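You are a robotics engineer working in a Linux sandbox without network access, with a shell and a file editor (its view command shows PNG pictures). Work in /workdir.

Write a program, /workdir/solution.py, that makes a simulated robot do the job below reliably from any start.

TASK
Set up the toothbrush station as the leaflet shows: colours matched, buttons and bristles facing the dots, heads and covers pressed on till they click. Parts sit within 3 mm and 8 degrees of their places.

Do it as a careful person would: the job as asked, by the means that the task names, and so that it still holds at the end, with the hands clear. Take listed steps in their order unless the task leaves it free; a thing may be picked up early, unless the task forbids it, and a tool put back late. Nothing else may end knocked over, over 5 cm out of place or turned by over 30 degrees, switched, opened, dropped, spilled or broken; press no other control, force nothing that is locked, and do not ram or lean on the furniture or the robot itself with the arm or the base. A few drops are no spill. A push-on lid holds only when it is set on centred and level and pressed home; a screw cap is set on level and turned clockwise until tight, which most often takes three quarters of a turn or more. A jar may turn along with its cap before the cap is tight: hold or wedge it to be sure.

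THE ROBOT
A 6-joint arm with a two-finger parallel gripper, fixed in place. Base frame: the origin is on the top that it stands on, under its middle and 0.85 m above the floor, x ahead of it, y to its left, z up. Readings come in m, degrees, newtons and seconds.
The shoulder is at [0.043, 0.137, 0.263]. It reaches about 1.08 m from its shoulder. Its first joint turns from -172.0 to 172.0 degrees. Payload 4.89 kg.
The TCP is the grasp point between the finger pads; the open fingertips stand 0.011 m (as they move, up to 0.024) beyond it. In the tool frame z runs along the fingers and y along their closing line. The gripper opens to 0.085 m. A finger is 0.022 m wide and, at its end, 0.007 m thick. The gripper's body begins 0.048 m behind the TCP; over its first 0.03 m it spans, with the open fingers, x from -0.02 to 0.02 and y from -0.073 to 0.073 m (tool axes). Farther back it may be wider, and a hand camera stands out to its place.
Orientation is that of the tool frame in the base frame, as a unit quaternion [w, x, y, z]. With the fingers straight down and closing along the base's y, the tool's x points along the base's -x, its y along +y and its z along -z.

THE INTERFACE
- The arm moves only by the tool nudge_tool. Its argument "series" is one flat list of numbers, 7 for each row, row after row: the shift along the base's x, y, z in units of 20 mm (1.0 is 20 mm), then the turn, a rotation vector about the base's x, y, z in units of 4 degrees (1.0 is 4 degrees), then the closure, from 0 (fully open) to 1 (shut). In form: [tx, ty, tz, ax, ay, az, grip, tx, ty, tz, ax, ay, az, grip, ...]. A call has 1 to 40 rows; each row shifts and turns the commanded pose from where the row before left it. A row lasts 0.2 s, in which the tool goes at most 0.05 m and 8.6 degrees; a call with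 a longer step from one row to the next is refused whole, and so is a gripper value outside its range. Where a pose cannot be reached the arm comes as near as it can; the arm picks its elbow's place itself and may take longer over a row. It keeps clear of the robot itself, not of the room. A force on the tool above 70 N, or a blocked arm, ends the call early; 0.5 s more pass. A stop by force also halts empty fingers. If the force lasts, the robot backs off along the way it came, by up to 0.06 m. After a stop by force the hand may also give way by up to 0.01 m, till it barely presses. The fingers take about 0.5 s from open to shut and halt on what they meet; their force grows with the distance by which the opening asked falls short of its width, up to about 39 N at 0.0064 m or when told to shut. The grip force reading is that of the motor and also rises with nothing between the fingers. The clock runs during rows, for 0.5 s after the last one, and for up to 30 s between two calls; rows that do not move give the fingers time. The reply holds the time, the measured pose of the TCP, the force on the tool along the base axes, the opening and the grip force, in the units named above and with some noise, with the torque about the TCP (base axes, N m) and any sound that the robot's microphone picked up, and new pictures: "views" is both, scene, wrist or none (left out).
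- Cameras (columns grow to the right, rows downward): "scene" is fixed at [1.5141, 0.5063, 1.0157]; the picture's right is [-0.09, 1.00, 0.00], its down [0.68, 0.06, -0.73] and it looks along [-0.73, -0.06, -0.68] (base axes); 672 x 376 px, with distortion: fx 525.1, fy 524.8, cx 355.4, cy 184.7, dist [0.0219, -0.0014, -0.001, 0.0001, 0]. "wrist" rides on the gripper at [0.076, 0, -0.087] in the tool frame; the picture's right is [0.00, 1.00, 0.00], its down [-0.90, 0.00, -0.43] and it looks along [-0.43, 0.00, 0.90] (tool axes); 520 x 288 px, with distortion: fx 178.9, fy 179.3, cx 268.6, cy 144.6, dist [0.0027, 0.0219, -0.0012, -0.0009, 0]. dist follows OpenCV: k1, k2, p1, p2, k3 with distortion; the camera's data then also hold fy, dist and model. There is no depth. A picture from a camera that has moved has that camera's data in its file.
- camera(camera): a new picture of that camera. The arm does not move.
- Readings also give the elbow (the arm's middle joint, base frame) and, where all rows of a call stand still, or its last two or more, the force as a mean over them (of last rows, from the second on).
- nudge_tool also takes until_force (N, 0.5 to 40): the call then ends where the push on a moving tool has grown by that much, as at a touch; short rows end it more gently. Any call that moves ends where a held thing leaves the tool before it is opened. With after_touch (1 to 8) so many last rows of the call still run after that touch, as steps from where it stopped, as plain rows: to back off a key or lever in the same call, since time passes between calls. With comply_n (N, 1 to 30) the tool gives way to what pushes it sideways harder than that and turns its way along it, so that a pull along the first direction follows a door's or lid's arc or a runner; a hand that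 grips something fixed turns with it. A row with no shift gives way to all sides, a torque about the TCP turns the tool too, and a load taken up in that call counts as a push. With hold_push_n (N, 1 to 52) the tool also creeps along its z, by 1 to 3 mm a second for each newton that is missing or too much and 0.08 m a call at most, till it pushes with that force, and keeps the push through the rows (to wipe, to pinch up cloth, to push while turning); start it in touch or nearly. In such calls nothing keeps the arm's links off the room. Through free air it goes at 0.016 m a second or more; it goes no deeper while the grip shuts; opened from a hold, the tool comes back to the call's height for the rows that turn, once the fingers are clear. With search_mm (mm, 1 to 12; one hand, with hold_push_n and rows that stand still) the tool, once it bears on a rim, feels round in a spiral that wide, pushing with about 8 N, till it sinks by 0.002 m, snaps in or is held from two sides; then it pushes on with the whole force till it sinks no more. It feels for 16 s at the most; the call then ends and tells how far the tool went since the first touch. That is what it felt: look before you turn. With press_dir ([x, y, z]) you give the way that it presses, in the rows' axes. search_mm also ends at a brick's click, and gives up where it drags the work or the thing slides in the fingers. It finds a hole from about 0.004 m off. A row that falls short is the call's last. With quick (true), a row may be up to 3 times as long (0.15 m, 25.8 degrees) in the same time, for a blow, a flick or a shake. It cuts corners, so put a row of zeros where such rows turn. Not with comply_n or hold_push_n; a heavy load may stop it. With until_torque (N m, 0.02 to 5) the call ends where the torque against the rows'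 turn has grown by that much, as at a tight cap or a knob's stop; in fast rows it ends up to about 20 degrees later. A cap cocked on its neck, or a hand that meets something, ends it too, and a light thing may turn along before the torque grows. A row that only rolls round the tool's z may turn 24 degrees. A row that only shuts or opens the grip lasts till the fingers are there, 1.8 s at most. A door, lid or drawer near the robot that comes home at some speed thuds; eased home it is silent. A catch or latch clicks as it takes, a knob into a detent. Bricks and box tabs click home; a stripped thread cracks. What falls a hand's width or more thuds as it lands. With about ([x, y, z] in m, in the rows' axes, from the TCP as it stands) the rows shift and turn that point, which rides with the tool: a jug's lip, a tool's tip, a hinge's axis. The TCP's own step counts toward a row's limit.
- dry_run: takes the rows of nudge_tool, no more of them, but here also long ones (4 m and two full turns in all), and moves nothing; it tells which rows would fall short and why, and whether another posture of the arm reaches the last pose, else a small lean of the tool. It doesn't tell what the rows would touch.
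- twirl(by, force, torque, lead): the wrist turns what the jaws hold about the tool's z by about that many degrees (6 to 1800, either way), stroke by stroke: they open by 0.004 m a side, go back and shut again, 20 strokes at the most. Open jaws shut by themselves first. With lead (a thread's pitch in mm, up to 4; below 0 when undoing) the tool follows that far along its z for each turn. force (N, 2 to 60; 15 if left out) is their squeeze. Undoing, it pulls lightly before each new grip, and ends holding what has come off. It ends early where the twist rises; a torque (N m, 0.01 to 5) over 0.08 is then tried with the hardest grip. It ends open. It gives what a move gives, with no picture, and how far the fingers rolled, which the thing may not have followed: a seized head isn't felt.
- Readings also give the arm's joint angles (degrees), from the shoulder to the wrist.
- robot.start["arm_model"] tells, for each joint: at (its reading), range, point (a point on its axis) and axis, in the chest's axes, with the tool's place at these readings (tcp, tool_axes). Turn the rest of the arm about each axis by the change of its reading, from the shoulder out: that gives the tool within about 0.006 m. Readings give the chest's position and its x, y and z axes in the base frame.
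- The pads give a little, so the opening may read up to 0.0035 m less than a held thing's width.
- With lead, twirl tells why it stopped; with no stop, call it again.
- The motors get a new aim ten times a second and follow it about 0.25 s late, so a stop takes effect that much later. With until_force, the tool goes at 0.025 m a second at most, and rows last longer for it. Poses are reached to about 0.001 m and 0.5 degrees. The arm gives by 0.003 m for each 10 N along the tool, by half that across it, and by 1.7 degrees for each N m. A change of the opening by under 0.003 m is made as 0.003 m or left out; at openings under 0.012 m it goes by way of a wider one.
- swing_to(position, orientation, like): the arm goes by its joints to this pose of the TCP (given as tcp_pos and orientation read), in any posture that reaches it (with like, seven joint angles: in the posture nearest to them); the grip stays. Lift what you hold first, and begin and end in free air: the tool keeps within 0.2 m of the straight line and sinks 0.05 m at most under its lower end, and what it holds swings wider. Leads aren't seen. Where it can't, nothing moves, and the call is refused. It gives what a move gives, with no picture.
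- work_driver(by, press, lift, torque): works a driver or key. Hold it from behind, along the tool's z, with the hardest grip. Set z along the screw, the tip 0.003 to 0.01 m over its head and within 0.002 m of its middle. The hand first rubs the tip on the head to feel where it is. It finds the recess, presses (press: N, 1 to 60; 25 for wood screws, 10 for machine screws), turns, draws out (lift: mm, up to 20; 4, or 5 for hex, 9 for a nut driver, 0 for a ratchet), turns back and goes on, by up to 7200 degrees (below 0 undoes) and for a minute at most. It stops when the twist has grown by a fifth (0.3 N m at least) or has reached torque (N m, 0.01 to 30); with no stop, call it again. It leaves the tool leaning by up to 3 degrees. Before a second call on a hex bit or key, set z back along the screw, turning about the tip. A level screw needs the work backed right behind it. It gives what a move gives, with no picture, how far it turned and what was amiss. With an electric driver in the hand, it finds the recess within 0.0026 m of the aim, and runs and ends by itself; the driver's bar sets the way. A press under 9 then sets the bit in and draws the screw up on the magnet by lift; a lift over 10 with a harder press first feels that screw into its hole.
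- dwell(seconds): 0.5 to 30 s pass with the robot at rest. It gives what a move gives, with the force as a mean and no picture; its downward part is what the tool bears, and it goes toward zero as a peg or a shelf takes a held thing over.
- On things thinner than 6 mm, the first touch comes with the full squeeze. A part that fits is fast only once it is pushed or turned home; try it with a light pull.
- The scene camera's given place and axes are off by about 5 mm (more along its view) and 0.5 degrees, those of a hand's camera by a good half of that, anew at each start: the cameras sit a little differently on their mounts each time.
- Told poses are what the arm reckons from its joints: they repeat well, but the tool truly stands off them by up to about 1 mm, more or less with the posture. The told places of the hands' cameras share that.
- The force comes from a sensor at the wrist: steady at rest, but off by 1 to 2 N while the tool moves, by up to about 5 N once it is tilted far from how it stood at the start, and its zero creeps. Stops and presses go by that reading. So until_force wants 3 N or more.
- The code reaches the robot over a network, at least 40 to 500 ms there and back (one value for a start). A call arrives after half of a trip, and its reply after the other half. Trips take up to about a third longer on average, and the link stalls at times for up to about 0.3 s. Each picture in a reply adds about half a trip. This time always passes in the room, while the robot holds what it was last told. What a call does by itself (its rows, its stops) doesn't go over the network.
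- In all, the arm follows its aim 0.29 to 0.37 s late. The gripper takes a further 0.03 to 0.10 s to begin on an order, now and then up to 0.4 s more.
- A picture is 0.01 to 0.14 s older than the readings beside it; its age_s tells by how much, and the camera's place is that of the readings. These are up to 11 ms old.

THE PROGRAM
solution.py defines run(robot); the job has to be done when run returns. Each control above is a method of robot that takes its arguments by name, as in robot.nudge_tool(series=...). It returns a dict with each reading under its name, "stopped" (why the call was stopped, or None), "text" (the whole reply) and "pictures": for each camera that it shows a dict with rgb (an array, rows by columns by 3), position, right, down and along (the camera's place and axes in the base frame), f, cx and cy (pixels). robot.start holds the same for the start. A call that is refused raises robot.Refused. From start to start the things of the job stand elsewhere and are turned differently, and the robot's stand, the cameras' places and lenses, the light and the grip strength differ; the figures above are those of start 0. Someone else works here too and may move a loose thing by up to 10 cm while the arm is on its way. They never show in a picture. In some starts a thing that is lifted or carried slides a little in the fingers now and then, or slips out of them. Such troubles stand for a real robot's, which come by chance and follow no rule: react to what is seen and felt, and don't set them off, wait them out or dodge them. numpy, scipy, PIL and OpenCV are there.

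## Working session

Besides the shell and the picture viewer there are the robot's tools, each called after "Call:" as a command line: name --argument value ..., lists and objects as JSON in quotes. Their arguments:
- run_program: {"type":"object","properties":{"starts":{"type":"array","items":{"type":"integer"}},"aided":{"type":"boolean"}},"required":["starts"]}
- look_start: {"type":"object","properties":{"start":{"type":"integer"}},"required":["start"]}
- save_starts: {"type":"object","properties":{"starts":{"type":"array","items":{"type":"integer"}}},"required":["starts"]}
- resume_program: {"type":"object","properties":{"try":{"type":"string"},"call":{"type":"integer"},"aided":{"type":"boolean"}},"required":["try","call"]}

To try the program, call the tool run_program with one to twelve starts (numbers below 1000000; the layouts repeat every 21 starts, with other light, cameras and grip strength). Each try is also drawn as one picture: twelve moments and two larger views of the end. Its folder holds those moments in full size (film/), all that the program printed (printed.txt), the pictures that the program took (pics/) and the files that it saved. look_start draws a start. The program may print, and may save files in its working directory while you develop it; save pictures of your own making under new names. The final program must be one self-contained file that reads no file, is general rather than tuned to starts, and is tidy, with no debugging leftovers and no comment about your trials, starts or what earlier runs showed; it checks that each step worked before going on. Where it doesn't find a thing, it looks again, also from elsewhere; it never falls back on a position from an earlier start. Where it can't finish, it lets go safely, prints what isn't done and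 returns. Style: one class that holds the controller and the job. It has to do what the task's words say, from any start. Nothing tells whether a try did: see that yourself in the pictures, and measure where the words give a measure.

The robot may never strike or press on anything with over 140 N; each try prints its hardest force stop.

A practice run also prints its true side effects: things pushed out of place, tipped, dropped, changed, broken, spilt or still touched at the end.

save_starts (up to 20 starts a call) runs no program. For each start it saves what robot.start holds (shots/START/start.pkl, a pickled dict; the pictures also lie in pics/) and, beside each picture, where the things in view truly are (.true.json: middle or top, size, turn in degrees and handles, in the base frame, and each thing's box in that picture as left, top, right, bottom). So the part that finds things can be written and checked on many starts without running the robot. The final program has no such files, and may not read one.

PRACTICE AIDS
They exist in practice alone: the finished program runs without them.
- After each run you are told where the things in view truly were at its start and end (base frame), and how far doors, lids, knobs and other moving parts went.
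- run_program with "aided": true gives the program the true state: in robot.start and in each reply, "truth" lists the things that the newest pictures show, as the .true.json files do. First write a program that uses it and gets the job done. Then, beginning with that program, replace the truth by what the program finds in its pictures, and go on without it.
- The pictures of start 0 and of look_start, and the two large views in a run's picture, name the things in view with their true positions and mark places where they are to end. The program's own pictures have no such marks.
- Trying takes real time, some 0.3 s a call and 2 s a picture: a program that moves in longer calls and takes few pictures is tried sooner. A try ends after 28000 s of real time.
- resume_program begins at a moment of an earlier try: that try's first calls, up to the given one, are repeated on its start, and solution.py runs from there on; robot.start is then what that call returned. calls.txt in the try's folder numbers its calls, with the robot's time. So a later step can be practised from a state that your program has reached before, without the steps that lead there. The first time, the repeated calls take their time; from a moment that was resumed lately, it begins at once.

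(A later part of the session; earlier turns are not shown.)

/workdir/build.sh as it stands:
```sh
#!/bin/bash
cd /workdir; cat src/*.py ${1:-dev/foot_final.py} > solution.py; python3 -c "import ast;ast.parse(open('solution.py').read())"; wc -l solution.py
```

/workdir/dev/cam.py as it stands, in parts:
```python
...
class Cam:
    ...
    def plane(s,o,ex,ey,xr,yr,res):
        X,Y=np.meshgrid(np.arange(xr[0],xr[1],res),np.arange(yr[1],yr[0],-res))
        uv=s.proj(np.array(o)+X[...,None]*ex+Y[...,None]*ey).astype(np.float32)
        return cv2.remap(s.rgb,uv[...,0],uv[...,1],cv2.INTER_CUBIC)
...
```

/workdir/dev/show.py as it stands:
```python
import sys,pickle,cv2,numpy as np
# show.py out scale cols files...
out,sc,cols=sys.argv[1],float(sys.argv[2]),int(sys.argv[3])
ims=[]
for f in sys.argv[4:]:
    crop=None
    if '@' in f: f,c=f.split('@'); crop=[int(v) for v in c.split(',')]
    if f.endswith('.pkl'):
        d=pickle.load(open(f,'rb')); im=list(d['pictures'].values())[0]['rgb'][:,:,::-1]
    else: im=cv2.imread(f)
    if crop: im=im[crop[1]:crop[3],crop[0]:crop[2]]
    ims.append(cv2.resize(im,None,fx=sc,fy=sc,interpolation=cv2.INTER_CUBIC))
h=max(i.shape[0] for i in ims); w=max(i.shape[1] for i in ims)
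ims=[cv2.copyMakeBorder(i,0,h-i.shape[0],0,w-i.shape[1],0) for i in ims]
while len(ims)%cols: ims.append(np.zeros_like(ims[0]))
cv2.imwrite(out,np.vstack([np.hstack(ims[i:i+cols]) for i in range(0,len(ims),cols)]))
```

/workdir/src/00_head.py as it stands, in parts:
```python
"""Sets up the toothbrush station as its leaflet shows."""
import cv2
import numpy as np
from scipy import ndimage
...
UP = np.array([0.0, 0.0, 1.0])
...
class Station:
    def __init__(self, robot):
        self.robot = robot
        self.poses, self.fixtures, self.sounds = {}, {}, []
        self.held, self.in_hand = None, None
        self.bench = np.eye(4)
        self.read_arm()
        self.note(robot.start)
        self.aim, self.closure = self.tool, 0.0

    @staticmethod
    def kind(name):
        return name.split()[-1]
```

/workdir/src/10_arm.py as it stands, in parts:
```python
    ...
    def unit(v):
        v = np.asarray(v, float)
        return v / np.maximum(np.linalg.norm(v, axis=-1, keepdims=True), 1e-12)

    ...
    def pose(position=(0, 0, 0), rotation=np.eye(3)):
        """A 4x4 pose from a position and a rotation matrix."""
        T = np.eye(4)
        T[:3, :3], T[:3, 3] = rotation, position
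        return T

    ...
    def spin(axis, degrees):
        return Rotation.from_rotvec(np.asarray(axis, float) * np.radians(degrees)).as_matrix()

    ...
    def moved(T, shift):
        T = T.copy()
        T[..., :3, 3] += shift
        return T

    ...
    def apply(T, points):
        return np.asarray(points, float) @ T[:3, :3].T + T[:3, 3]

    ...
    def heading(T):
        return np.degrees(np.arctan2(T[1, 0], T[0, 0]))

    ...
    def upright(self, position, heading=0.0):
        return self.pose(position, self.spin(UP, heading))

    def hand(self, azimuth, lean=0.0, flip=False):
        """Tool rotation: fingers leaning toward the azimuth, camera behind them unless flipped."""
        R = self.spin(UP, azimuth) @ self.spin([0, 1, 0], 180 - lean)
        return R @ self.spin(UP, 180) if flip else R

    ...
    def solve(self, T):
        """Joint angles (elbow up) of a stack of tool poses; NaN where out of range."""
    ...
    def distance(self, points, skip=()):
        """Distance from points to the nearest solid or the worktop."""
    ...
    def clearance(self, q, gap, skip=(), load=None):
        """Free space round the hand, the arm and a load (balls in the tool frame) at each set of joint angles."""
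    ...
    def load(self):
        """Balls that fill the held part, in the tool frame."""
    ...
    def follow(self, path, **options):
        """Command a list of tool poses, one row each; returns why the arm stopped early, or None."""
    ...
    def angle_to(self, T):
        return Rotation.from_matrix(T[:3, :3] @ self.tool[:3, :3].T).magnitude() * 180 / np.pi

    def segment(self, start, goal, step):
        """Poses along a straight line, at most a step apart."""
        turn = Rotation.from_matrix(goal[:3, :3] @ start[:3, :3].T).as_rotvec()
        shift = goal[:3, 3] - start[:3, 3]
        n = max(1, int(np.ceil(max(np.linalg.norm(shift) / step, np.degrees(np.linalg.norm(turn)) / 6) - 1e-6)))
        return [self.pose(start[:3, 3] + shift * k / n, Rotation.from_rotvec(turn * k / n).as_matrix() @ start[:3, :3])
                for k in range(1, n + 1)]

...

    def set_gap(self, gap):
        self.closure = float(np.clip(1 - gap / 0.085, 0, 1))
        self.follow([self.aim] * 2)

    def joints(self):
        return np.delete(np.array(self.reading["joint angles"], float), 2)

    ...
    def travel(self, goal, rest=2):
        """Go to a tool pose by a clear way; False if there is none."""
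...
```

Call:
run_program --starts '[3]' --aided true

```text
start 3: the program ran to its end; ended at 222 s after 68 calls; force stops 0; side effects: none; picture: runs/008_start3/film.png
truly, at the start (base frame, m): toothbrush dock middle [0.464, 0.427, 0.024], turned 34.0 degrees; bamboo deck plate middle [0.682, 0.579, 0.021], turned 48.0 degrees; blue toothbrush handle middle [0.26, 0.279, 0.076], turned 45.0 degrees; blue name ring middle [0.394, 0.243, 0.01], turned 45.0 degrees; pink toothbrush handle middle [0.31, 0.328, 0.076], turned 45.0 degrees; pink name ring middle [0.295, 0.144, 0.01], turned 45.0 degrees; green toothbrush handle middle [0.21, 0.23, 0.076], turned 45.0 degrees; green name ring middle [0.345, 0.194, 0.01], turned 45.0 degrees; white rinsing cup middle [0.718, 0.744, 0.049], turned 48.0 degrees; toothpaste tube with the red cap middle [0.585, 0.628, 0.068], turned 83.0 degrees; blue brush head middle [0.253, 0.187, 0.038], turned 45.0 degrees; clear head cover middle [0.547, 0.587, 0.019], turned -56.0 degrees; pink brush head middle [0.302, 0.236, 0.038], turned 45.0 degrees; clear head cover middle [0.62, 0.675, 0.019], turned 96.0 degrees; green brush head middle [0.352, 0.286, 0.038], turned 45.0 degrees; clear head cover middle [0.621, 0.757, 0.013], turned 40.0 degrees
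truly, at the end (base frame, m): toothbrush dock middle [0.464, 0.427, 0.024], turned 34.0 degrees; bamboo deck plate middle [0.682, 0.579, 0.021], turned 48.0 degrees; blue toothbrush handle middle [0.259, 0.278, 0.076], turned 45.0 degrees; blue name ring middle [0.394, 0.242, 0.01], turned 45.0 degrees; pink toothbrush handle middle [0.309, 0.328, 0.076], turned 45.0 degrees; pink name ring middle [0.294, 0.144, 0.01], turned 45.0 degrees; green toothbrush handle middle [0.21, 0.229, 0.076], turned 45.0 degrees; green name ring middle [0.345, 0.194, 0.01], turned 45.0 degrees; white rinsing cup middle [0.718, 0.744, 0.049], turned 48.0 degrees; toothpaste tube with the red cap middle [0.587, 0.628, 0.068], turned 83.0 degrees; blue brush head middle [0.252, 0.186, 0.038], turned 45.0 degrees; clear head cover middle [0.544, 0.586, 0.019], turned -146.0 degrees; pink brush head middle [0.302, 0.235, 0.038], turned 45.0 degrees; clear head cover middle [0.618, 0.675, 0.019], turned -175.0 degrees; green brush head middle [0.352, 0.285, 0.038], turned 45.0 degrees; clear head cover middle [0.621, 0.757, 0.013], turned 40.0 degrees
es on the row's line, as far along as the tool got
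go True [-0.4 -1.2 -0.5] 0.12 [  20.7  -22.1  131.9  109.8   89.9 -114.4]
head gap 0.0127 47.0
time_s: 71.2
tcp_pos: [0.301, 0.2349, 0.282]
orientation: [0.0, 0.924, -0.383, -0.001]
ft_force: [-0.1, 0.3, -0.5]
mean force: [-0.5, 0.3, -0.22]
ft_torque: [-0.03, -0.01, -0.01]
finger_gap: 0.0127
finger_force: 46.4

go True [-0.3 -0.5 -0.5] 0.12 [  -5.2  -15.4  107.    91.6   89.9 -140.2]
go True [-0.6 -1.6 -0.8] 0.28 [-18.6 -20.3 104.7  94.7 127.5  73. ]
go True [-1.1 -1.4 -0.3] 0.13 [-18.7 -20.6 105.   95.2 127.4 -17.3]
go True [-1.2 -0.8  0.3] 0.14 [  -5.2  -15.6  107.1   91.7   90.  -140.3]
go True [-1.5 -1.2 -0.2] 0.14 [  20.9  -22.3  132.   109.8   90.1 -114.2]
stopped in row 9: the force on the tool changed by as much as was asked; the commanded pose now lies on the row's line, as far along as the tool got
go True [-1.1  0.8 -0.7] 0.14 [  11.6  -16.9  136.7  120.    90.  -123.5]
ring gap 0.0204 47.0
time_s: 123.8
tcp_pos: [0.3437, 0.1941, 0.2334]
orientation: [0.0, 0.924, -0.382, 0.001]
ft_force: [-0.4, 0.3, -0.4]
mean force: [-0.42, 0.21, -0.22]
ft_torque: [-0.03, -0.06, -0.01]
finger_gap: 0.0204
finger_force: 47.2

go True [-1.2  0.6  0. ] 0.14 [  -5.   -15.6  107.1   91.7   90.  -140.1]
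go True [-0.8 -0.1 -0.4] 0.21 [-20.5 -20.9 107.7  98.9 127.1  70.3]
go True [-0.8 -0.  -0.6] 0.25 [-20.5 -20.8 107.6  98.6 127.1 -19.2]
go True [-0.6  0.2  0.4] 0.12 [  -5.1  -15.5  107.    91.6   89.9 -140.1]
go True [-0.7 -0.1 -0.6] 0.12 [  11.3  -17.   136.7  119.9   90.  -123.7]
stopped in row 9: the force on the tool changed by as much as was asked; the commanded pose now lies on the row's line, as far along as the tool got
go True [-1.1  0.   0.5] 0.28 [ 40.8  48.1  37.4  85.4  90.2 -42.3]
tube gap 0.0072 46.4
time_s: 180.0
tcp_pos: [0.5837, 0.6278, 0.3352]
orientation: [-0.001, -0.664, 0.748, -0.002]
ft_force: [-0.4, -0.1, -1.1]
mean force: [-0.42, -0.02, -0.83]
ft_torque: [0.03, -0.05, -0.01]
finger_gap: 0.0072
finger_force: 46.6

go True [-1.1  0.1  0.1] 0.32 [ -4.9 -15.4 107.   91.7  90.3 -88. ]
go True [-1.1 -0.5  0.6] 0.25 [-15.3 -19.6 100.2  88.8 128.2  76.8]
go True [-0.9 -0.6  0.4] 0.25 [-15.5 -19.5  99.9  88.4 127.8 -13.1]
go True [-0.4 -0.6  0.8] 0.12 [ -5.3 -15.5 106.9  91.5  89.9 -88.2]
go True [-0.5 -1.   0.6] 0.29 [ 40.7  47.8  38.   86.   90.  -42.3]
stopped in row 9: the force on the tool changed by as much as was asked; the commanded pose now lies on the row's line, as far along as the tool got
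```

```bash
cd /workdir/runs/008_start3; head -8 printed.txt; grep -h "^go" printed.txt | head -6; python3 - <<'E'
import sys,glob; sys.path.insert(0,'/workdir/dev')
from cam import *
o=[]
for n,zr in (('handle0',(-.125,.035)),('handle1',(-.125,.035)),('head0',(-.125,.035)),('head1',(-.125,.035)),('tube0',(-.145,.015)),('tube1',(-.145,.015))):
    d=pickle.load(open(n+'.pkl','rb')); T=d['tool']; R=T[:3,:3]; p=T[:3,3]
    ex=R[:,0] if n[-1]=='1' else -R[:,1]
    im=Cam(n+'.pkl').plane(p,-ex,-R[:,2],(-.025,.025),zr,.0002)[:800,:250,::-1].copy()
    for x in range(0,800,50): cv2.line(im,(0,x),(14,x),(0,0,255),1)
    o.append(im)
cv2.imwrite('/workdir/tmp/a.png',np.hstack(o))
E
python3 ../../dev/show.py ../../tmp/b.png 3 4 handle_w.pkl@210,80,330,288 head_w.pkl@210,80,330,288 ring_w.pkl@210,80,330,288 tube_w.pkl@210,80,330,288
```

```text
[[ 11.36844312  15.35935226 101.43028667 116.78963893  90.
   11.36844312]] [ 11.4  15.3 101.5 116.8  90.   11.3] [-5.81047026e-04  1.98927332e-04  5.31186259e-05]
go True [ 0.  -0.2  0.7] 0.27 [  31.2  -23.1  126.3  103.3   89.8 -103.9]
handle gap 0.0232 46.4
time_s: 18.1
tcp_pos: [0.2596, 0.2788, 0.3226]
orientation: [-0.002, 0.924, -0.382, -0.001]
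ft_force: [-0.4, 0.1, -1.2]
go True [ 0.  -0.2  0.7] 0.27 [  31.2  -23.1  126.3  103.3   89.8 -103.9]
go True [-0.4  0.4  0.5] 0.27 [  -5.2  -15.4  106.8   91.4   89.8 -140.2]
go True [-1.   0.4  0.8] 0.24 [-17.2 -20.3 103.2  92.7 127.9  74.4]
go True [-1.1  0.2  0.5] 0.11 [-17.3 -20.3 103.2  92.6 127.7 -15.7]
go True [-0.7  1.1  0.7] 0.18 [  -4.9  -15.3  106.8   91.3   90.  -140. ]
go True [-0.8  0.4  0.9] 0.16 [  31.5  -22.9  126.1  103.1   89.9 -103.6]
```

View /workdir/tmp/a.png

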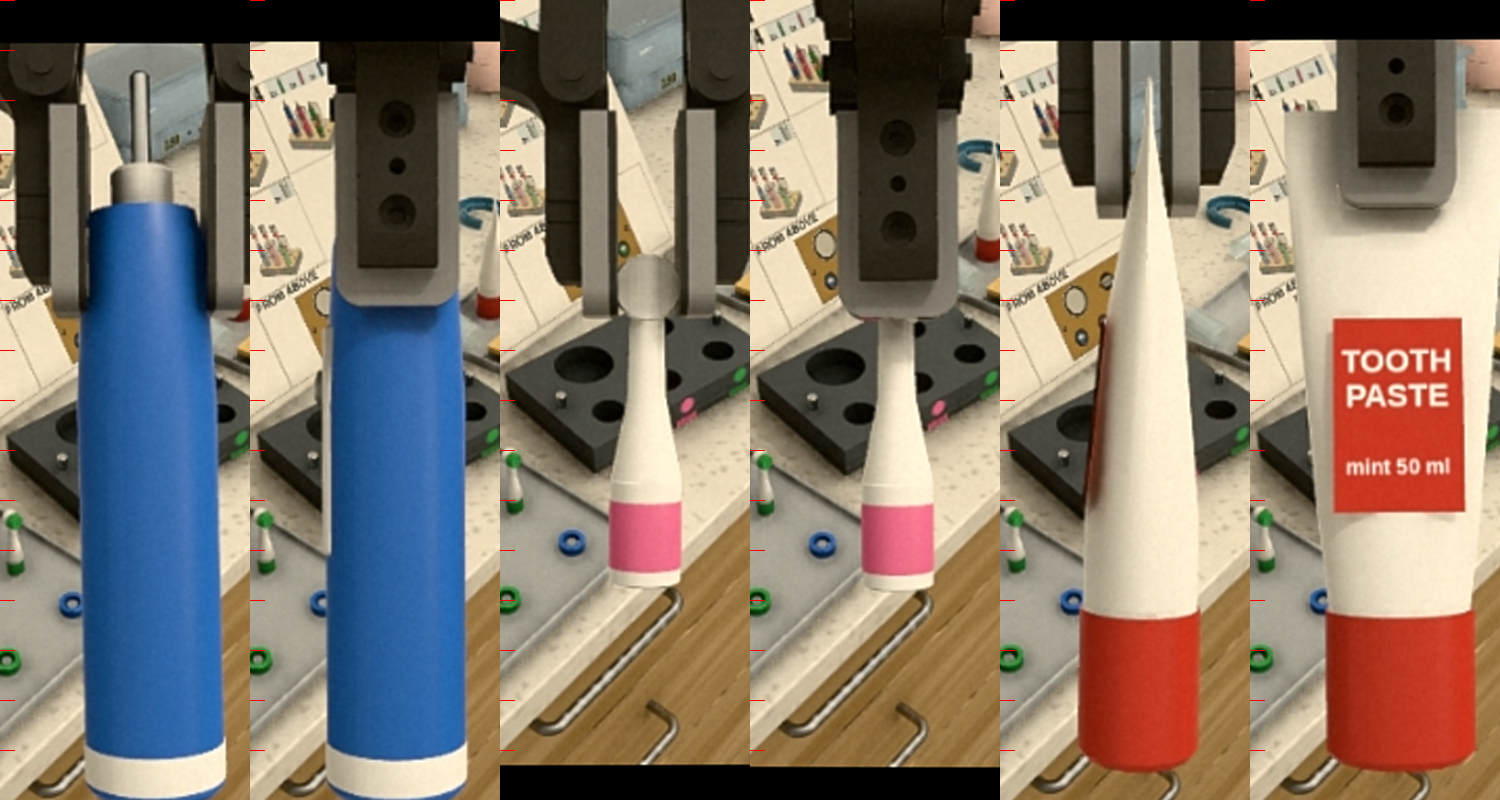

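View /workdir/tmp/b.png

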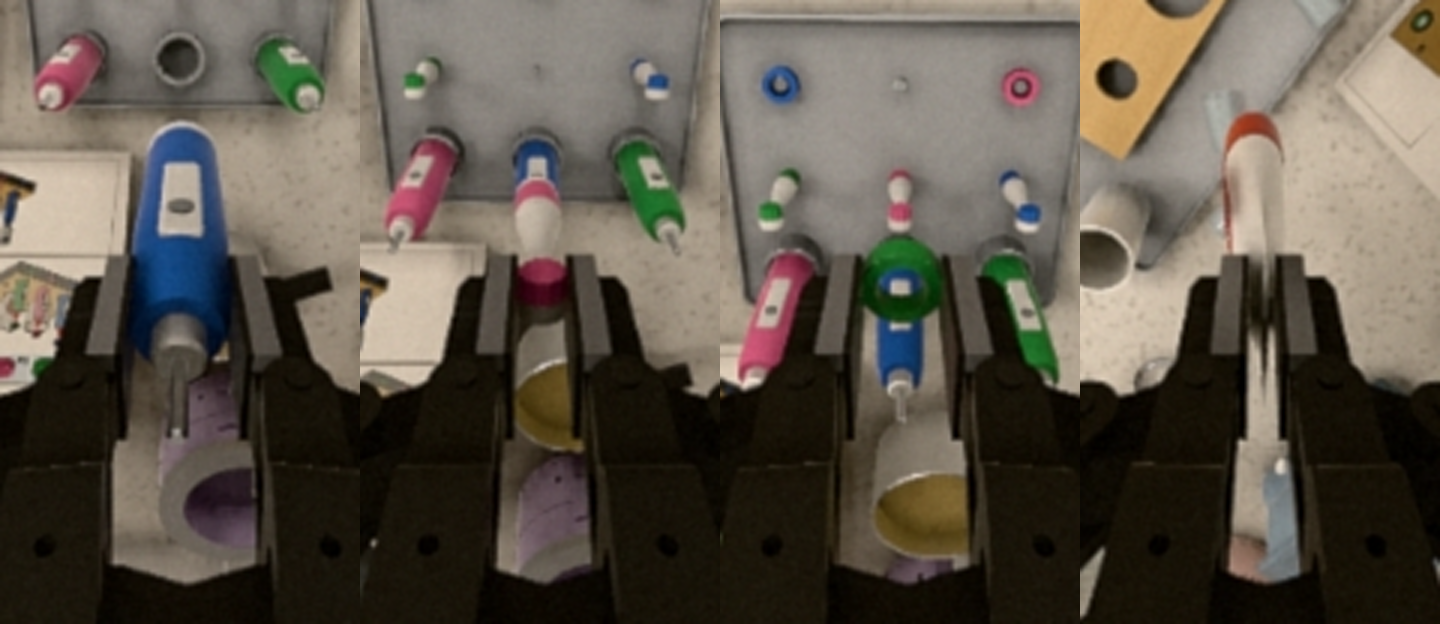

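```bash
cd /workdir
python3 - <<'E'
import re
s=open('/workdir/src/10_arm.py').read()
s=s.replace('''    def set_gap(self, gap):''','''    def settle(self, goal):
        """Come to rest exactly on a nearby pose: the arm follows a short last step best."""
        for _ in range(3):
            self.follow(self.segment(self.aim, self.moved(goal, 0.005 * UP), 0.01) + [goal] * 5)
            self.aim = self.tool
            if np.linalg.norm(self.tool[:3, 3] - goal[:3, 3]) < 0.00035 and self.angle_to(goal) < 0.5:
                break

    def set_gap(self, gap):''')
open('/workdir/src/10_arm.py','w').write(s)
E
cat > src/20_look.py <<'E'

    # ------------------------------------------------------------------ pictures

    def snap(self):
        """A picture of the hand's camera, with what the hand was doing."""
        picture = self.robot.camera(camera="wrist")["pictures"]["wrist"]
        return self.view_of(picture)

    def view_of(self, picture):
        told = self.pose(picture["position"], Rotation.from_matrix(
            np.array([picture["right"], picture["down"], picture["along"]]).T).as_matrix())
        return SimpleNamespace(rgb=picture["rgb"], told=told, tool=self.tool, gap=self.gap, load=self.load(), maps={},
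                               focal=np.array([picture["f"], picture["fy"]]), dist=picture["dist"],
                               centre=np.array([picture["cx"], picture["cy"]]))

    def look(self, target, count=2, spot=(0.02, 0, 0.06), skip=(), seen=(), leans=(0, 15, 30, 45, 60), prefer=None):
        """Pictures of a point from clear places on different sides; spot is where it lies in the tool frame."""
        eye = np.linalg.inv(self.tool) @ self.first.told if self.eye is None else self.eye
        hands = np.array([self.hand(self.heading(self.bench) + azimuth, lean, flip) for azimuth in range(0, 360, 15)
                          for lean in leans for flip in (False, True) if lean or not flip])
        scales = np.repeat([1, 1.25, 1.6, 2.1], len(hands))
        T = np.array([self.pose(target - R @ (eye[:3, 3] + k * (spot - eye[:3, 3])), R)
                      for R, k in zip(np.tile(hands, (4, 1, 1)), scales)])
        q = self.solve(T)
        eyes = (T @ eye)[:, :3, 3]
        sight = self.distance(np.linspace(target, eyes, 16, axis=1)[:, 1:], skip).min(1)
        usable = (self.clearance(q, self.gap, load=self.load()) > 0.014) & (eyes[:, 2] > target[2] + 0.03)
        rays = self.unit(eyes - target)
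        base = 2 * (scales - 1) + (1 + T[:, 2, 2]) + 3 * (sight < 0.004) + (0 if prefer is None else prefer(rays))
        views = []
        while len(views) < count and usable.any():
            cost = base + np.abs(q - self.joints()).max(1) / 150
            for view in [*seen, *views]:
                apart = np.degrees(np.arccos(np.clip(rays @ self.unit(view.told[:3, 3] - target), -1, 1)))
                cost = cost + np.clip(42 - apart, 0, None) / 12
            best = np.argmin(np.where(usable, cost, np.inf))
            usable[best] = False
            if self.travel(T[best], rest=4):
                views.append(self.snap())
        return views
E
python3 - <<'E'
s=open('/workdir/src/00_head.py').read()
s=s.replace('import cv2\n','from types import SimpleNamespace\n\nimport cv2\n')
s=s.replace('''        self.aim, self.closure = self.tool, 0.0
''','''        self.aim, self.closure = self.tool, 0.0
        self.first = self.view_of(robot.start["pictures"]["wrist"])
        self.eye = np.linalg.inv(self.tool) @ self.first.told
''')
open('/workdir/src/00_head.py','w').write(s)
s=open('/workdir/src/20_look.py').read()
s=s.replace("eye = np.linalg.inv(self.tool) @ self.first.told if self.eye is None else self.eye","eye = self.eye")
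open('/workdir/src/20_look.py','w').write(s)
E
cat > dev/truth.py <<'E'
import numpy as np
NAMES={'toothbrush dock':'dock','bamboo deck plate':'plate','white rinsing cup':'cup','toothpaste tube with the red cap':'tube'}
H={'dock':.047,'plate':.006,'cup':.085,'tube':.124,'handle':.139,'ring':.008,'head':.064,'cover':.047}
def short(n):
    if n in NAMES: return NAMES[n]
    w=n.split()
    if w[-1]=='cover': return 'cover'
    if w[-1] in ('handle','ring','head') and w[0] in('blue','pink','green'): return w[0]+' '+w[-1]
def truth_poses(s,things):
    out={};k=0
    for o in things:
        n=short(o['name'])
        if n is None: continue
        h=H[n.split()[-1]]
        if n=='cover': n=('first','second','third')[k]+' cover'; k+=1
        R=s.spin([0,0,1],o['yaw'])@s.spin([0,1,0],o['tilt'])
        out[n]=s.pose(np.array(o['centre'])-R[:,2]*h/2,R)
    return out
E
cat > dev/foot_data.py <<'E'

import pickle,sys,time
sys.path.insert(0,'/workdir/dev')
from truth import *
def run(robot):
    t0=time.time()
    s=Station(robot); s.poses=truth_poses(s,robot.start['truth']); P=s.poses
    hd=round(s.heading(P['plate'])/45)*45; c=(P['blue ring'][:3,3]+P['pink ring'][:3,3])/2
    s.bench=s.upright([0,0,0],hd); v=(c@s.bench[:3,1]+P['plate'][:3,3]@s.bench[:3,1])/2+0.085; u=(P['plate'][:3,3]@s.bench[:3,0]+c@s.bench[:3,0])/2-0.675
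    s.bench=s.upright(s.apply(s.bench,[u,v,0]),hd)
    s.fixtures['leaflet']=[(s.bench@s.pose([.68,.165,.135],s.spin([1,0,0],-26)),np.array([.225,.015,.16]),False)]
    D={'truth':robot.start['truth'],'scene':robot.start['pictures']['scene'],'bench':s.bench,'start':{k:v for k,v in robot.start.items() if k!='pictures'},'first':s.first}
    def at(u,v,z,az,lean=0):
        ok=s.travel(s.pose(s.apply(s.bench,[u,v,z]),s.hand(hd+az,lean)),rest=4)
        if not ok: print('no way',u,v,z); return []
        return [s.snap()]
    D['high']=at(.62,-.05,.45,90,-10)
    D['over']=at(.42,-.05,.27,90)+at(.65,-.05,.27,90,10)+at(.88,-.05,.25,90)+at(.97,.08,.22,30,20)
    d=np.linalg.inv(s.bench)@P['dock']
    D['cal']=[w for az in (90,0,-90,170) for w in at(d[0,3],d[1,3],.125,az)]
    s.set_gap(.085)
    for n in ['plate','cup','tube','first cover','second cover','third cover','pink handle','green head','blue ring']:
        T=P[n]; tgt=s.apply(T,[0,0,H[s.kind(n)]/2])
        D[n]=s.look(tgt,2 if 'cover' not in n else 3,skip=[n],spot=(.02,0,.06) if n not in('plate','cup','tube','pink handle') else (.01,0,.09))
    pickle.dump(D,open('data.pkl','wb')); print('real',time.time()-t0,'cpu',time.process_time())
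E
./build.sh dev/foot_data.py
```

```text
388 solution.py
```

Call:
run_program --starts '[3,5,6,8,11,12,13,14]' --aided true

```text
start 3: the program ran to its end; ended at 172 s after 59 calls; force stops 0; side effects: none; picture: runs/009_start3/film.png
truly, at the start (base frame, m): toothbrush dock middle [0.464, 0.427, 0.024], turned 34.0 degrees; bamboo deck plate middle [0.682, 0.579, 0.021], turned 48.0 degrees; blue toothbrush handle middle [0.26, 0.279, 0.076], turned 45.0 degrees; blue name ring middle [0.394, 0.243, 0.01], turned 45.0 degrees; pink toothbrush handle middle [0.31, 0.328, 0.076], turned 45.0 degrees; pink name ring middle [0.295, 0.144, 0.01], turned 45.0 degrees; green toothbrush handle middle [0.21, 0.23, 0.076], turned 45.0 degrees; green name ring middle [0.345, 0.194, 0.01], turned 45.0 degrees; white rinsing cup middle [0.718, 0.744, 0.049], turned 48.0 degrees; toothpaste tube with the red cap middle [0.585, 0.628, 0.068], turned 83.0 degrees; blue brush head middle [0.253, 0.187, 0.038], turned 45.0 degrees; clear head cover middle [0.547, 0.587, 0.019], turned -56.0 degrees; pink brush head middle [0.302, 0.236, 0.038], turned 45.0 degrees; clear head cover middle [0.62, 0.675, 0.019], turned 96.0 degrees; green brush head middle [0.352, 0.286, 0.038], turned 45.0 degrees; clear head cover middle [0.621, 0.757, 0.013], turned 40.0 degrees
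truly, at the end (base frame, m): toothbrush dock middle [0.464, 0.427, 0.024], turned 34.0 degrees; bamboo deck plate middle [0.682, 0.579, 0.021], turned 48.0 degrees; blue toothbrush handle middle [0.26, 0.279, 0.076], turned 45.0 degrees; blue name ring middle [0.394, 0.243, 0.01], turned 45.0 degrees; pink toothbrush handle middle [0.31, 0.328, 0.076], turned 45.0 degrees; pink name ring middle [0.295, 0.144, 0.01], turned 45.0 degrees; green toothbrush handle middle [0.21, 0.23, 0.076], turned 45.0 degrees; green name ring middle [0.345, 0.194, 0.01], turned 45.0 degrees; white rinsing cup middle [0.718, 0.744, 0.049], turned 48.0 degrees; toothpaste tube with the red cap middle [0.585, 0.628, 0.068], turned 83.0 degrees; blue brush head middle [0.253, 0.187, 0.038], turned 45.0 degrees; clear head cover middle [0.547, 0.587, 0.019], turned -56.0 degrees; pink brush head middle [0.302, 0.236, 0.038], turned 45.0 degrees; clear head cover middle [0.62, 0.675, 0.019], turned 96.0 degrees; green brush head middle [0.352, 0.286, 0.038], turned 45.0 degrees; clear head cover middle [0.621, 0.757, 0.013], turned 40.0 degrees
no way 0.6689895923599145 -0.021360389693210722 0.125
real 173.54008293151855 cpu 19.002108008

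start 5: the program ran to its end; ended at 136 s after 61 calls; force stops 0; side effects: none; picture: runs/009_start5/film.png
truly, at the start (base frame, m): toothbrush dock middle [0.457, -0.538, 0.024], turned -55.0 degrees; bamboo deck plate middle [0.623, -0.703, 0.021], turned -45.0 degrees; blue toothbrush handle middle [0.317, -0.285, 0.076], turned -42.0 degrees; blue name ring middle [0.29, -0.421, 0.01], turned -42.0 degrees; pink toothbrush handle middle [0.37, -0.331, 0.076], turned -42.0 degrees; pink name ring middle [0.185, -0.328, 0.01], turned -42.0 degrees; green toothbrush handle middle [0.265, -0.238, 0.076], turned -42.0 degrees; green name ring middle [0.238, -0.375, 0.01], turned -42.0 degrees; white rinsing cup middle [0.786, -0.748, 0.049], turned -45.0 degrees; toothpaste tube with the red cap middle [0.718, -0.821, 0.068], turned -45.0 degrees; blue brush head middle [0.225, -0.283, 0.038], turned -42.0 degrees; clear head cover middle [0.649, -0.574, 0.03], turned -45.0 degrees; pink brush head middle [0.277, -0.33, 0.038], turned -42.0 degrees; clear head cover middle [0.744, -0.694, 0.019], turned -122.0 degrees; green brush head middle [0.33, -0.376, 0.038], turned -42.0 degrees; clear head cover middle [0.708, -0.624, 0.019], turned 126.0 degrees
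truly, at the end (base frame, m): toothbrush dock middle [0.457, -0.538, 0.024], turned -55.0 degrees; bamboo deck plate middle [0.623, -0.703, 0.021], turned -45.0 degrees; blue toothbrush handle middle [0.317, -0.285, 0.076], turned -42.0 degrees; blue name ring middle [0.29, -0.421, 0.01], turned -42.0 degrees; pink toothbrush handle middle [0.37, -0.331, 0.076], turned -42.0 degrees; pink name ring middle [0.185, -0.328, 0.01], turned -42.0 degrees; green toothbrush handle middle [0.265, -0.238, 0.076], turned -42.0 degrees; green name ring middle [0.238, -0.375, 0.01], turned -42.0 degrees; white rinsing cup middle [0.786, -0.748, 0.049], turned -45.0 degrees; toothpaste tube with the red cap middle [0.718, -0.821, 0.068], turned -45.0 degrees; blue brush head middle [0.225, -0.283, 0.038], turned -42.0 degrees; clear head cover middle [0.649, -0.574, 0.03], turned -45.0 degrees; pink brush head middle [0.277, -0.33, 0.038], turned -42.0 degrees; clear head cover middle [0.744, -0.694, 0.019], turned -122.0 degrees; green brush head middle [0.33, -0.376, 0.038], turned -42.0 degrees; clear head cover middle [0.708, -0.624, 0.019], turned 126.0 degrees
real 139.12629222869873 cpu 11.433357832

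start 6: the program ran to its end; ended at 126 s after 59 calls; force stops 0; side effects: none; picture: runs/009_start6/film.png
truly, at the start (base frame, m): toothbrush dock middle [0.665, -0.05, 0.024], turned -134.0 degrees; bamboo deck plate middle [0.925, -0.064, 0.021], turned 0.0 degrees; blue toothbrush handle middle [0.406, 0.028, 0.076], turned 0.0 degrees; blue name ring middle [0.476, -0.092, 0.01], turned 0.0 degrees; pink toothbrush handle middle [0.476, 0.028, 0.076], turned 0.0 degrees; pink name ring middle [0.336, -0.093, 0.01], turned 0.0 degrees; green toothbrush handle middle [0.336, 0.027, 0.076], turned 0.0 degrees; green name ring middle [0.406, -0.092, 0.01], turned 0.0 degrees; white rinsing cup middle [1.071, 0.021, 0.049], turned 0.0 degrees; toothpaste tube with the red cap middle [1.075, -0.079, 0.068], turned 0.0 degrees; blue brush head middle [0.336, -0.033, 0.038], turned 0.0 degrees; clear head cover middle [0.851, 0.045, 0.03], turned 0.0 degrees; pink brush head middle [0.406, -0.033, 0.038], turned 0.0 degrees; clear head cover middle [1.107, 0.095, 0.013], turned 177.0 degrees; green brush head middle [0.476, -0.032, 0.038], turned 0.0 degrees; clear head cover middle [0.948, 0.103, 0.013], turned 91.0 degrees
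truly, at the end (base frame, m): toothbrush dock middle [0.665, -0.05, 0.024], turned -134.0 degrees; bamboo deck plate middle [0.925, -0.064, 0.021], turned 0.0 degrees; blue toothbrush handle middle [0.406, 0.028, 0.076], turned 0.0 degrees; blue name ring middle [0.476, -0.092, 0.01], turned 0.0 degrees; pink toothbrush handle middle [0.476, 0.028, 0.076], turned 0.0 degrees; pink name ring middle [0.336, -0.093, 0.01], turned 0.0 degrees; green toothbrush handle middle [0.336, 0.027, 0.076], turned 0.0 degrees; green name ring middle [0.406, -0.092, 0.01], turned 0.0 degrees; white rinsing cup middle [1.071, 0.021, 0.049], turned 0.0 degrees; toothpaste tube with the red cap middle [1.075, -0.079, 0.068], turned 0.0 degrees; blue brush head middle [0.336, -0.033, 0.038], turned 0.0 degrees; clear head cover middle [0.851, 0.045, 0.03], turned 0.0 degrees; pink brush head middle [0.406, -0.033, 0.038], turned 0.0 degrees; clear head cover middle [1.107, 0.095, 0.013], turned 177.0 degrees; green brush head middle [0.476, -0.032, 0.038], turned 0.0 degrees; clear head cover middle [0.948, 0.103, 0.013], turned 91.0 degrees
no way 0.6745000000000001 -0.05675000000000001 0.125
real 130.9540581703186 cpu 10.228822935

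start 8: the program ran to its end; ended at 123 s after 59 calls; force stops 0; side effects: none; picture: runs/009_start8/film.png
truly, at the start (base frame, m): toothbrush dock middle [0.707, -0.05, 0.024], turned -89.0 degrees; bamboo deck plate middle [0.946, -0.069, 0.021], turned 1.0 degrees; blue toothbrush handle middle [0.401, 0.014, 0.076], turned -4.0 degrees; blue name ring middle [0.462, -0.111, 0.01], turned -4.0 degrees; pink toothbrush handle middle [0.471, 0.009, 0.076], turned -4.0 degrees; pink name ring middle [0.323, -0.101, 0.01], turned -4.0 degrees; green toothbrush handle middle [0.331, 0.019, 0.076], turned -4.0 degrees; green name ring middle [0.392, -0.106, 0.01], turned -4.0 degrees; white rinsing cup middle [1.104, 0.006, 0.049], turned 176.0 degrees; toothpaste tube with the red cap middle [1.096, -0.083, 0.068], turned 1.0 degrees; blue brush head middle [0.327, -0.041, 0.038], turned -4.0 degrees; clear head cover middle [0.871, 0.04, 0.03], turned 1.0 degrees; pink brush head middle [0.397, -0.046, 0.038], turned -4.0 degrees; clear head cover middle [1.034, 0.094, 0.013], turned -179.0 degrees; green brush head middle [0.467, -0.051, 0.038], turned -4.0 degrees; clear head cover middle [0.971, 0.041, 0.03], turned 1.0 degrees
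truly, at the end (base frame, m): toothbrush dock middle [0.707, -0.05, 0.024], turned -89.0 degrees; bamboo deck plate middle [0.946, -0.069, 0.021], turned 1.0 degrees; blue toothbrush handle middle [0.401, 0.014, 0.076], turned -4.0 degrees; blue name ring middle [0.462, -0.111, 0.01], turned -4.0 degrees; pink toothbrush handle middle [0.471, 0.009, 0.076], turned -4.0 degrees; pink name ring middle [0.323, -0.101, 0.01], turned -4.0 degrees; green toothbrush handle middle [0.331, 0.019, 0.076], turned -4.0 degrees; green name ring middle [0.392, -0.106, 0.01], turned -4.0 degrees; white rinsing cup middle [1.104, 0.006, 0.049], turned 176.0 degrees; toothpaste tube with the red cap middle [1.096, -0.083, 0.068], turned 1.0 degrees; blue brush head middle [0.327, -0.041, 0.038], turned -4.0 degrees; clear head cover middle [0.871, 0.04, 0.03], turned 1.0 degrees; pink brush head middle [0.397, -0.046, 0.038], turned -4.0 degrees; clear head cover middle [1.034, 0.094, 0.013], turned -179.0 degrees; green brush head middle [0.467, -0.051, 0.038], turned -4.0 degrees; clear head cover middle [0.971, 0.041, 0.03], turned 1.0 degrees
no way 0.71275 -0.0475 0.125
real 126.91627407073975 cpu 7.332591746

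start 11: the program ran to its end; ended at 125 s after 59 calls; force stops 0; side effects: none; picture: runs/009_start11/film.png
truly, at the start (base frame, m): toothbrush dock middle [0.681, -0.022, 0.024], turned 20.0 degrees; bamboo deck plate middle [0.958, -0.069, 0.021], turned 4.0 degrees; blue toothbrush handle middle [0.407, 0.016, 0.076], turned -3.0 degrees; blue name ring middle [0.47, -0.108, 0.01], turned -3.0 degrees; pink toothbrush handle middle [0.477, 0.012, 0.076], turned -3.0 degrees; pink name ring middle [0.33, -0.1, 0.01], turned -3.0 degrees; green toothbrush handle middle [0.337, 0.02, 0.076], turned -3.0 degrees; green name ring middle [0.4, -0.104, 0.01], turned -3.0 degrees; white rinsing cup middle [1.113, 0.049, 0.049], turned -5.0 degrees; toothpaste tube with the red cap middle [1.108, -0.076, 0.068], turned 4.0 degrees; blue brush head middle [0.334, -0.04, 0.038], turned -3.0 degrees; clear head cover middle [1.02, 0.029, 0.019], turned -169.0 degrees; pink brush head middle [0.404, -0.044, 0.038], turned -3.0 degrees; clear head cover middle [0.888, 0.036, 0.018], turned 16.0 degrees; green brush head middle [0.473, -0.048, 0.038], turned -3.0 degrees; clear head cover middle [0.944, 0.041, 0.018], turned -88.0 degrees
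truly, at the end (base frame, m): toothbrush dock middle [0.681, -0.022, 0.024], turned 20.0 degrees; bamboo deck plate middle [0.958, -0.069, 0.021], turned 4.0 degrees; blue toothbrush handle middle [0.407, 0.016, 0.076], turned -3.0 degrees; blue name ring middle [0.47, -0.108, 0.01], turned -3.0 degrees; pink toothbrush handle middle [0.477, 0.012, 0.076], turned -3.0 degrees; pink name ring middle [0.33, -0.1, 0.01], turned -3.0 degrees; green toothbrush handle middle [0.337, 0.02, 0.076], turned -3.0 degrees; green name ring middle [0.4, -0.104, 0.01], turned -3.0 degrees; white rinsing cup middle [1.113, 0.049, 0.049], turned -5.0 degrees; toothpaste tube with the red cap middle [1.108, -0.076, 0.068], turned 4.0 degrees; blue brush head middle [0.334, -0.04, 0.038], turned -3.0 degrees; clear head cover middle [1.02, 0.029, 0.019], turned -169.0 degrees; pink brush head middle [0.404, -0.044, 0.038], turned -3.0 degrees; clear head cover middle [0.888, 0.036, 0.018], turned 16.0 degrees; green brush head middle [0.473, -0.048, 0.038], turned -3.0 degrees; clear head cover middle [0.944, 0.041, 0.018], turned -88.0 degrees
no way 0.677 -0.020499999999999997 0.125
real 124.8187747001648 cpu 6.550605267

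start 12: the program ran to its end; ended at 122 s after 59 calls; force stops 0; side effects: none; picture: runs/009_start12/film.png
truly, at the start (base frame, m): toothbrush dock middle [0.685, 0.003, 0.024], turned -109.0 degrees; bamboo deck plate middle [0.939, -0.027, 0.021], turned -1.0 degrees; blue toothbrush handle middle [0.408, 0.081, 0.076], turned 2.0 degrees; blue name ring middle [0.482, -0.036, 0.01], turned 2.0 degrees; pink toothbrush handle middle [0.478, 0.083, 0.076], turned 2.0 degrees; pink name ring middle [0.343, -0.042, 0.01], turned 2.0 degrees; green toothbrush handle middle [0.338, 0.078, 0.076], turned 2.0 degrees; green name ring middle [0.413, -0.039, 0.01], turned 2.0 degrees; white rinsing cup middle [1.087, 0.054, 0.049], turned -1.0 degrees; toothpaste tube with the red cap middle [1.089, -0.046, 0.068], turned -1.0 degrees; blue brush head middle [0.34, 0.018, 0.038], turned 2.0 degrees; clear head cover middle [0.868, 0.083, 0.03], turned -1.0 degrees; pink brush head middle [0.41, 0.02, 0.038], turned 2.0 degrees; clear head cover middle [1.102, 0.157, 0.013], turned 94.0 degrees; green brush head middle [0.48, 0.023, 0.038], turned 2.0 degrees; clear head cover middle [0.968, 0.082, 0.03], turned -1.0 degrees
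truly, at the end (base frame, m): toothbrush dock middle [0.685, 0.003, 0.024], turned -109.0 degrees; bamboo deck plate middle [0.939, -0.027, 0.021], turned -1.0 degrees; blue toothbrush handle middle [0.408, 0.081, 0.076], turned 2.0 degrees; blue name ring middle [0.482, -0.036, 0.01], turned 2.0 degrees; pink toothbrush handle middle [0.478, 0.083, 0.076], turned 2.0 degrees; pink name ring middle [0.343, -0.042, 0.01], turned 2.0 degrees; green toothbrush handle middle [0.338, 0.078, 0.076], turned 2.0 degrees; green name ring middle [0.413, -0.039, 0.01], turned 2.0 degrees; white rinsing cup middle [1.087, 0.054, 0.049], turned -1.0 degrees; toothpaste tube with the red cap middle [1.089, -0.046, 0.068], turned -1.0 degrees; blue brush head middle [0.34, 0.018, 0.038], turned 2.0 degrees; clear head cover middle [0.868, 0.083, 0.03], turned -1.0 degrees; pink brush head middle [0.41, 0.02, 0.038], turned 2.0 degrees; clear head cover middle [1.102, 0.157, 0.013], turned 94.0 degrees; green brush head middle [0.48, 0.023, 0.038], turned 2.0 degrees; clear head cover middle [0.968, 0.082, 0.03], turned -1.0 degrees
no way 0.6842500000000001 -0.049 0.125
real 123.18993711471558 cpu 7.256734282

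start 13: the program ran to its end; ended at 125 s after 59 calls; force stops 0; side effects: none; picture: runs/009_start13/film.png
truly, at the start (base frame, m): toothbrush dock middle [0.675, -0.019, 0.024], turned 14.0 degrees; bamboo deck plate middle [0.928, -0.08, 0.021], turned 1.0 degrees; blue toothbrush handle middle [0.399, 0.016, 0.076], turned -3.0 degrees; blue name ring middle [0.461, -0.108, 0.01], turned -3.0 degrees; pink toothbrush handle middle [0.469, 0.012, 0.076], turned -3.0 degrees; pink name ring middle [0.322, -0.099, 0.01], turned -3.0 degrees; green toothbrush handle middle [0.329, 0.021, 0.076], turned -3.0 degrees; green name ring middle [0.392, -0.103, 0.01], turned -3.0 degrees; white rinsing cup middle [1.074, 0.006, 0.049], turned 1.0 degrees; toothpaste tube with the red cap middle [1.083, -0.128, 0.068], turned 112.0 degrees; blue brush head middle [0.325, -0.04, 0.038], turned -3.0 degrees; clear head cover middle [0.855, 0.031, 0.019], turned -86.0 degrees; pink brush head middle [0.395, -0.044, 0.038], turned -3.0 degrees; clear head cover middle [1.013, 0.016, 0.019], turned -66.0 degrees; green brush head middle [0.465, -0.048, 0.038], turned -3.0 degrees; clear head cover middle [0.913, 0.034, 0.019], turned 56.0 degrees
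truly, at the end (base frame, m): toothbrush dock middle [0.675, -0.019, 0.024], turned 14.0 degrees; bamboo deck plate middle [0.928, -0.08, 0.021], turned 1.0 degrees; blue toothbrush handle middle [0.399, 0.016, 0.076], turned -3.0 degrees; blue name ring middle [0.461, -0.108, 0.01], turned -3.0 degrees; pink toothbrush handle middle [0.469, 0.012, 0.076], turned -3.0 degrees; pink name ring middle [0.322, -0.099, 0.01], turned -3.0 degrees; green toothbrush handle middle [0.329, 0.021, 0.076], turned -3.0 degrees; green name ring middle [0.392, -0.103, 0.01], turned -3.0 degrees; white rinsing cup middle [1.074, 0.006, 0.049], turned 1.0 degrees; toothpaste tube with the red cap middle [1.083, -0.128, 0.068], turned 112.0 degrees; blue brush head middle [0.325, -0.04, 0.038], turned -3.0 degrees; clear head cover middle [0.855, 0.031, 0.019], turned -86.0 degrees; pink brush head middle [0.395, -0.044, 0.038], turned -3.0 degrees; clear head cover middle [1.013, 0.016, 0.019], turned -66.0 degrees; green brush head middle [0.465, -0.048, 0.038], turned -3.0 degrees; clear head cover middle [0.913, 0.034, 0.019], turned 56.0 degrees
no way 0.69025 -0.012250000000000007 0.125
real 130.06692790985107 cpu 8.155447661

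start 14: the program ran to its end; ended at 153 s after 59 calls; force stops 0; side effects: none; picture: runs/009_start14/film.png
truly, at the start (base frame, m): toothbrush dock middle [0.733, -0.057, 0.024], turned -103.0 degrees; bamboo deck plate middle [0.938, -0.057, 0.021], turned 0.0 degrees; blue toothbrush handle middle [0.408, 0.022, 0.076], turned 6.0 degrees; blue name ring middle [0.491, -0.09, 0.01], turned 6.0 degrees; pink toothbrush handle middle [0.477, 0.029, 0.076], turned 6.0 degrees; pink name ring middle [0.352, -0.106, 0.01], turned 6.0 degrees; green toothbrush handle middle [0.338, 0.014, 0.076], turned 6.0 degrees; green name ring middle [0.421, -0.098, 0.01], turned 6.0 degrees; white rinsing cup middle [1.085, 0.027, 0.049], turned 0.0 degrees; toothpaste tube with the red cap middle [1.088, -0.073, 0.068], turned 0.0 degrees; blue brush head middle [0.345, -0.046, 0.038], turned 6.0 degrees; clear head cover middle [0.995, 0.215, 0.013], turned -43.0 degrees; pink brush head middle [0.415, -0.038, 0.038], turned 6.0 degrees; clear head cover middle [0.915, 0.053, 0.03], turned 0.0 degrees; green brush head middle [0.484, -0.031, 0.038], turned 6.0 degrees; clear head cover middle [0.965, 0.053, 0.03], turned 0.0 degrees
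truly, at the end (base frame, m): toothbrush dock middle [0.733, -0.057, 0.024], turned -103.0 degrees; bamboo deck plate middle [0.938, -0.057, 0.021], turned 0.0 degrees; blue toothbrush handle middle [0.408, 0.022, 0.076], turned 6.0 degrees; blue name ring middle [0.491, -0.09, 0.01], turned 6.0 degrees; pink toothbrush handle middle [0.477, 0.029, 0.076], turned 6.0 degrees; pink name ring middle [0.352, -0.106, 0.01], turned 6.0 degrees; green toothbrush handle middle [0.338, 0.014, 0.076], turned 6.0 degrees; green name ring middle [0.421, -0.098, 0.01], turned 6.0 degrees; white rinsing cup middle [1.085, 0.027, 0.049], turned 0.0 degrees; toothpaste tube with the red cap middle [1.088, -0.073, 0.068], turned 0.0 degrees; blue brush head middle [0.345, -0.046, 0.038], turned 6.0 degrees; clear head cover middle [0.995, 0.215, 0.013], turned -43.0 degrees; pink brush head middle [0.415, -0.038, 0.038], turned 6.0 degrees; clear head cover middle [0.915, 0.053, 0.03], turned 0.0 degrees; green brush head middle [0.484, -0.031, 0.038], turned 6.0 degrees; clear head cover middle [0.965, 0.053, 0.03], turned 0.0 degrees
no way 0.7282500000000001 -0.0645 0.125
real 151.13322114944458 cpu 11.876016283
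```

```bash
cd /workdir
cat > dev/off.py <<'E'
import sys,pickle,glob,os,time,importlib.util,numpy as np,cv2
sys.path.insert(0,'/workdir/dev')
from truth import *
np.set_printoptions(precision=4,suppress=True,linewidth=170)
src=''.join(open(f).read() for f in sorted(glob.glob('/workdir/src/*.py')))
open('/workdir/tmp/sol.py','w').write(src); sys.path.insert(0,'/workdir/tmp')
import sol
class Fake:
    def __init__(s,start): s.start=start
def load(n):
    D=pickle.load(open(f'/workdir/runs/009_start{n}/data.pkl','rb'))
    st=pickle.load(open(f'/workdir/shots/{n}/start.pkl','rb'))
    s=sol.Station(Fake(st)); s.bench=D['bench']; D['P']=truth_poses(s,D['truth'])
    return s,D
SETS=(3,5,6,8,11,12,13,14)
def grid(ims,cols,out='/workdir/tmp/a.png'):
    h=max(i.shape[0] for i in ims); w=max(i.shape[1] for i in ims)
    ims=[cv2.copyMakeBorder(i if i.ndim==3 else np.dstack([i]*3),0,h-i.shape[0],0,w-i.shape[1],0) for i in ims]
    while len(ims)%cols: ims.append(np.zeros_like(ims[0]))
    cv2.imwrite(out,np.vstack([np.hstack(ims[i:i+cols]) for i in range(0,len(ims),cols)])[:,:,::-1])
def crop(im,c,r,sc):
    im=cv2.copyMakeBorder(im,300,300,300,300,0); x,y=int(c[0])+300,int(c[1])+300
    return cv2.resize(im[y-r:y+r,x-r:x+r],None,fx=sc,fy=sc,interpolation=cv2.INTER_CUBIC)
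E
python3 - <<'E'
import sys; sys.path.insert(0,'/workdir/dev')
from off import *
o=[];o2=[]
for n in SETS:
    s,D=load(n)
    o2+=[D['high'][0].rgb,D['over'][3].rgb] if n in(3,5,6,8,12,14) else []
    for k in ('first cover','second cover','third cover'):
        for v in D[k]:
            c=s.apply(np.linalg.inv(v.told),s.apply(D['P'][k],[0,0,.0235])); o.append(crop(v.rgb,c[:2]/c[2]*v.focal+v.centre,42,2))
grid(o,9); grid(o2,3,'/workdir/tmp/b.png')
E
```

```text
(no output)
```

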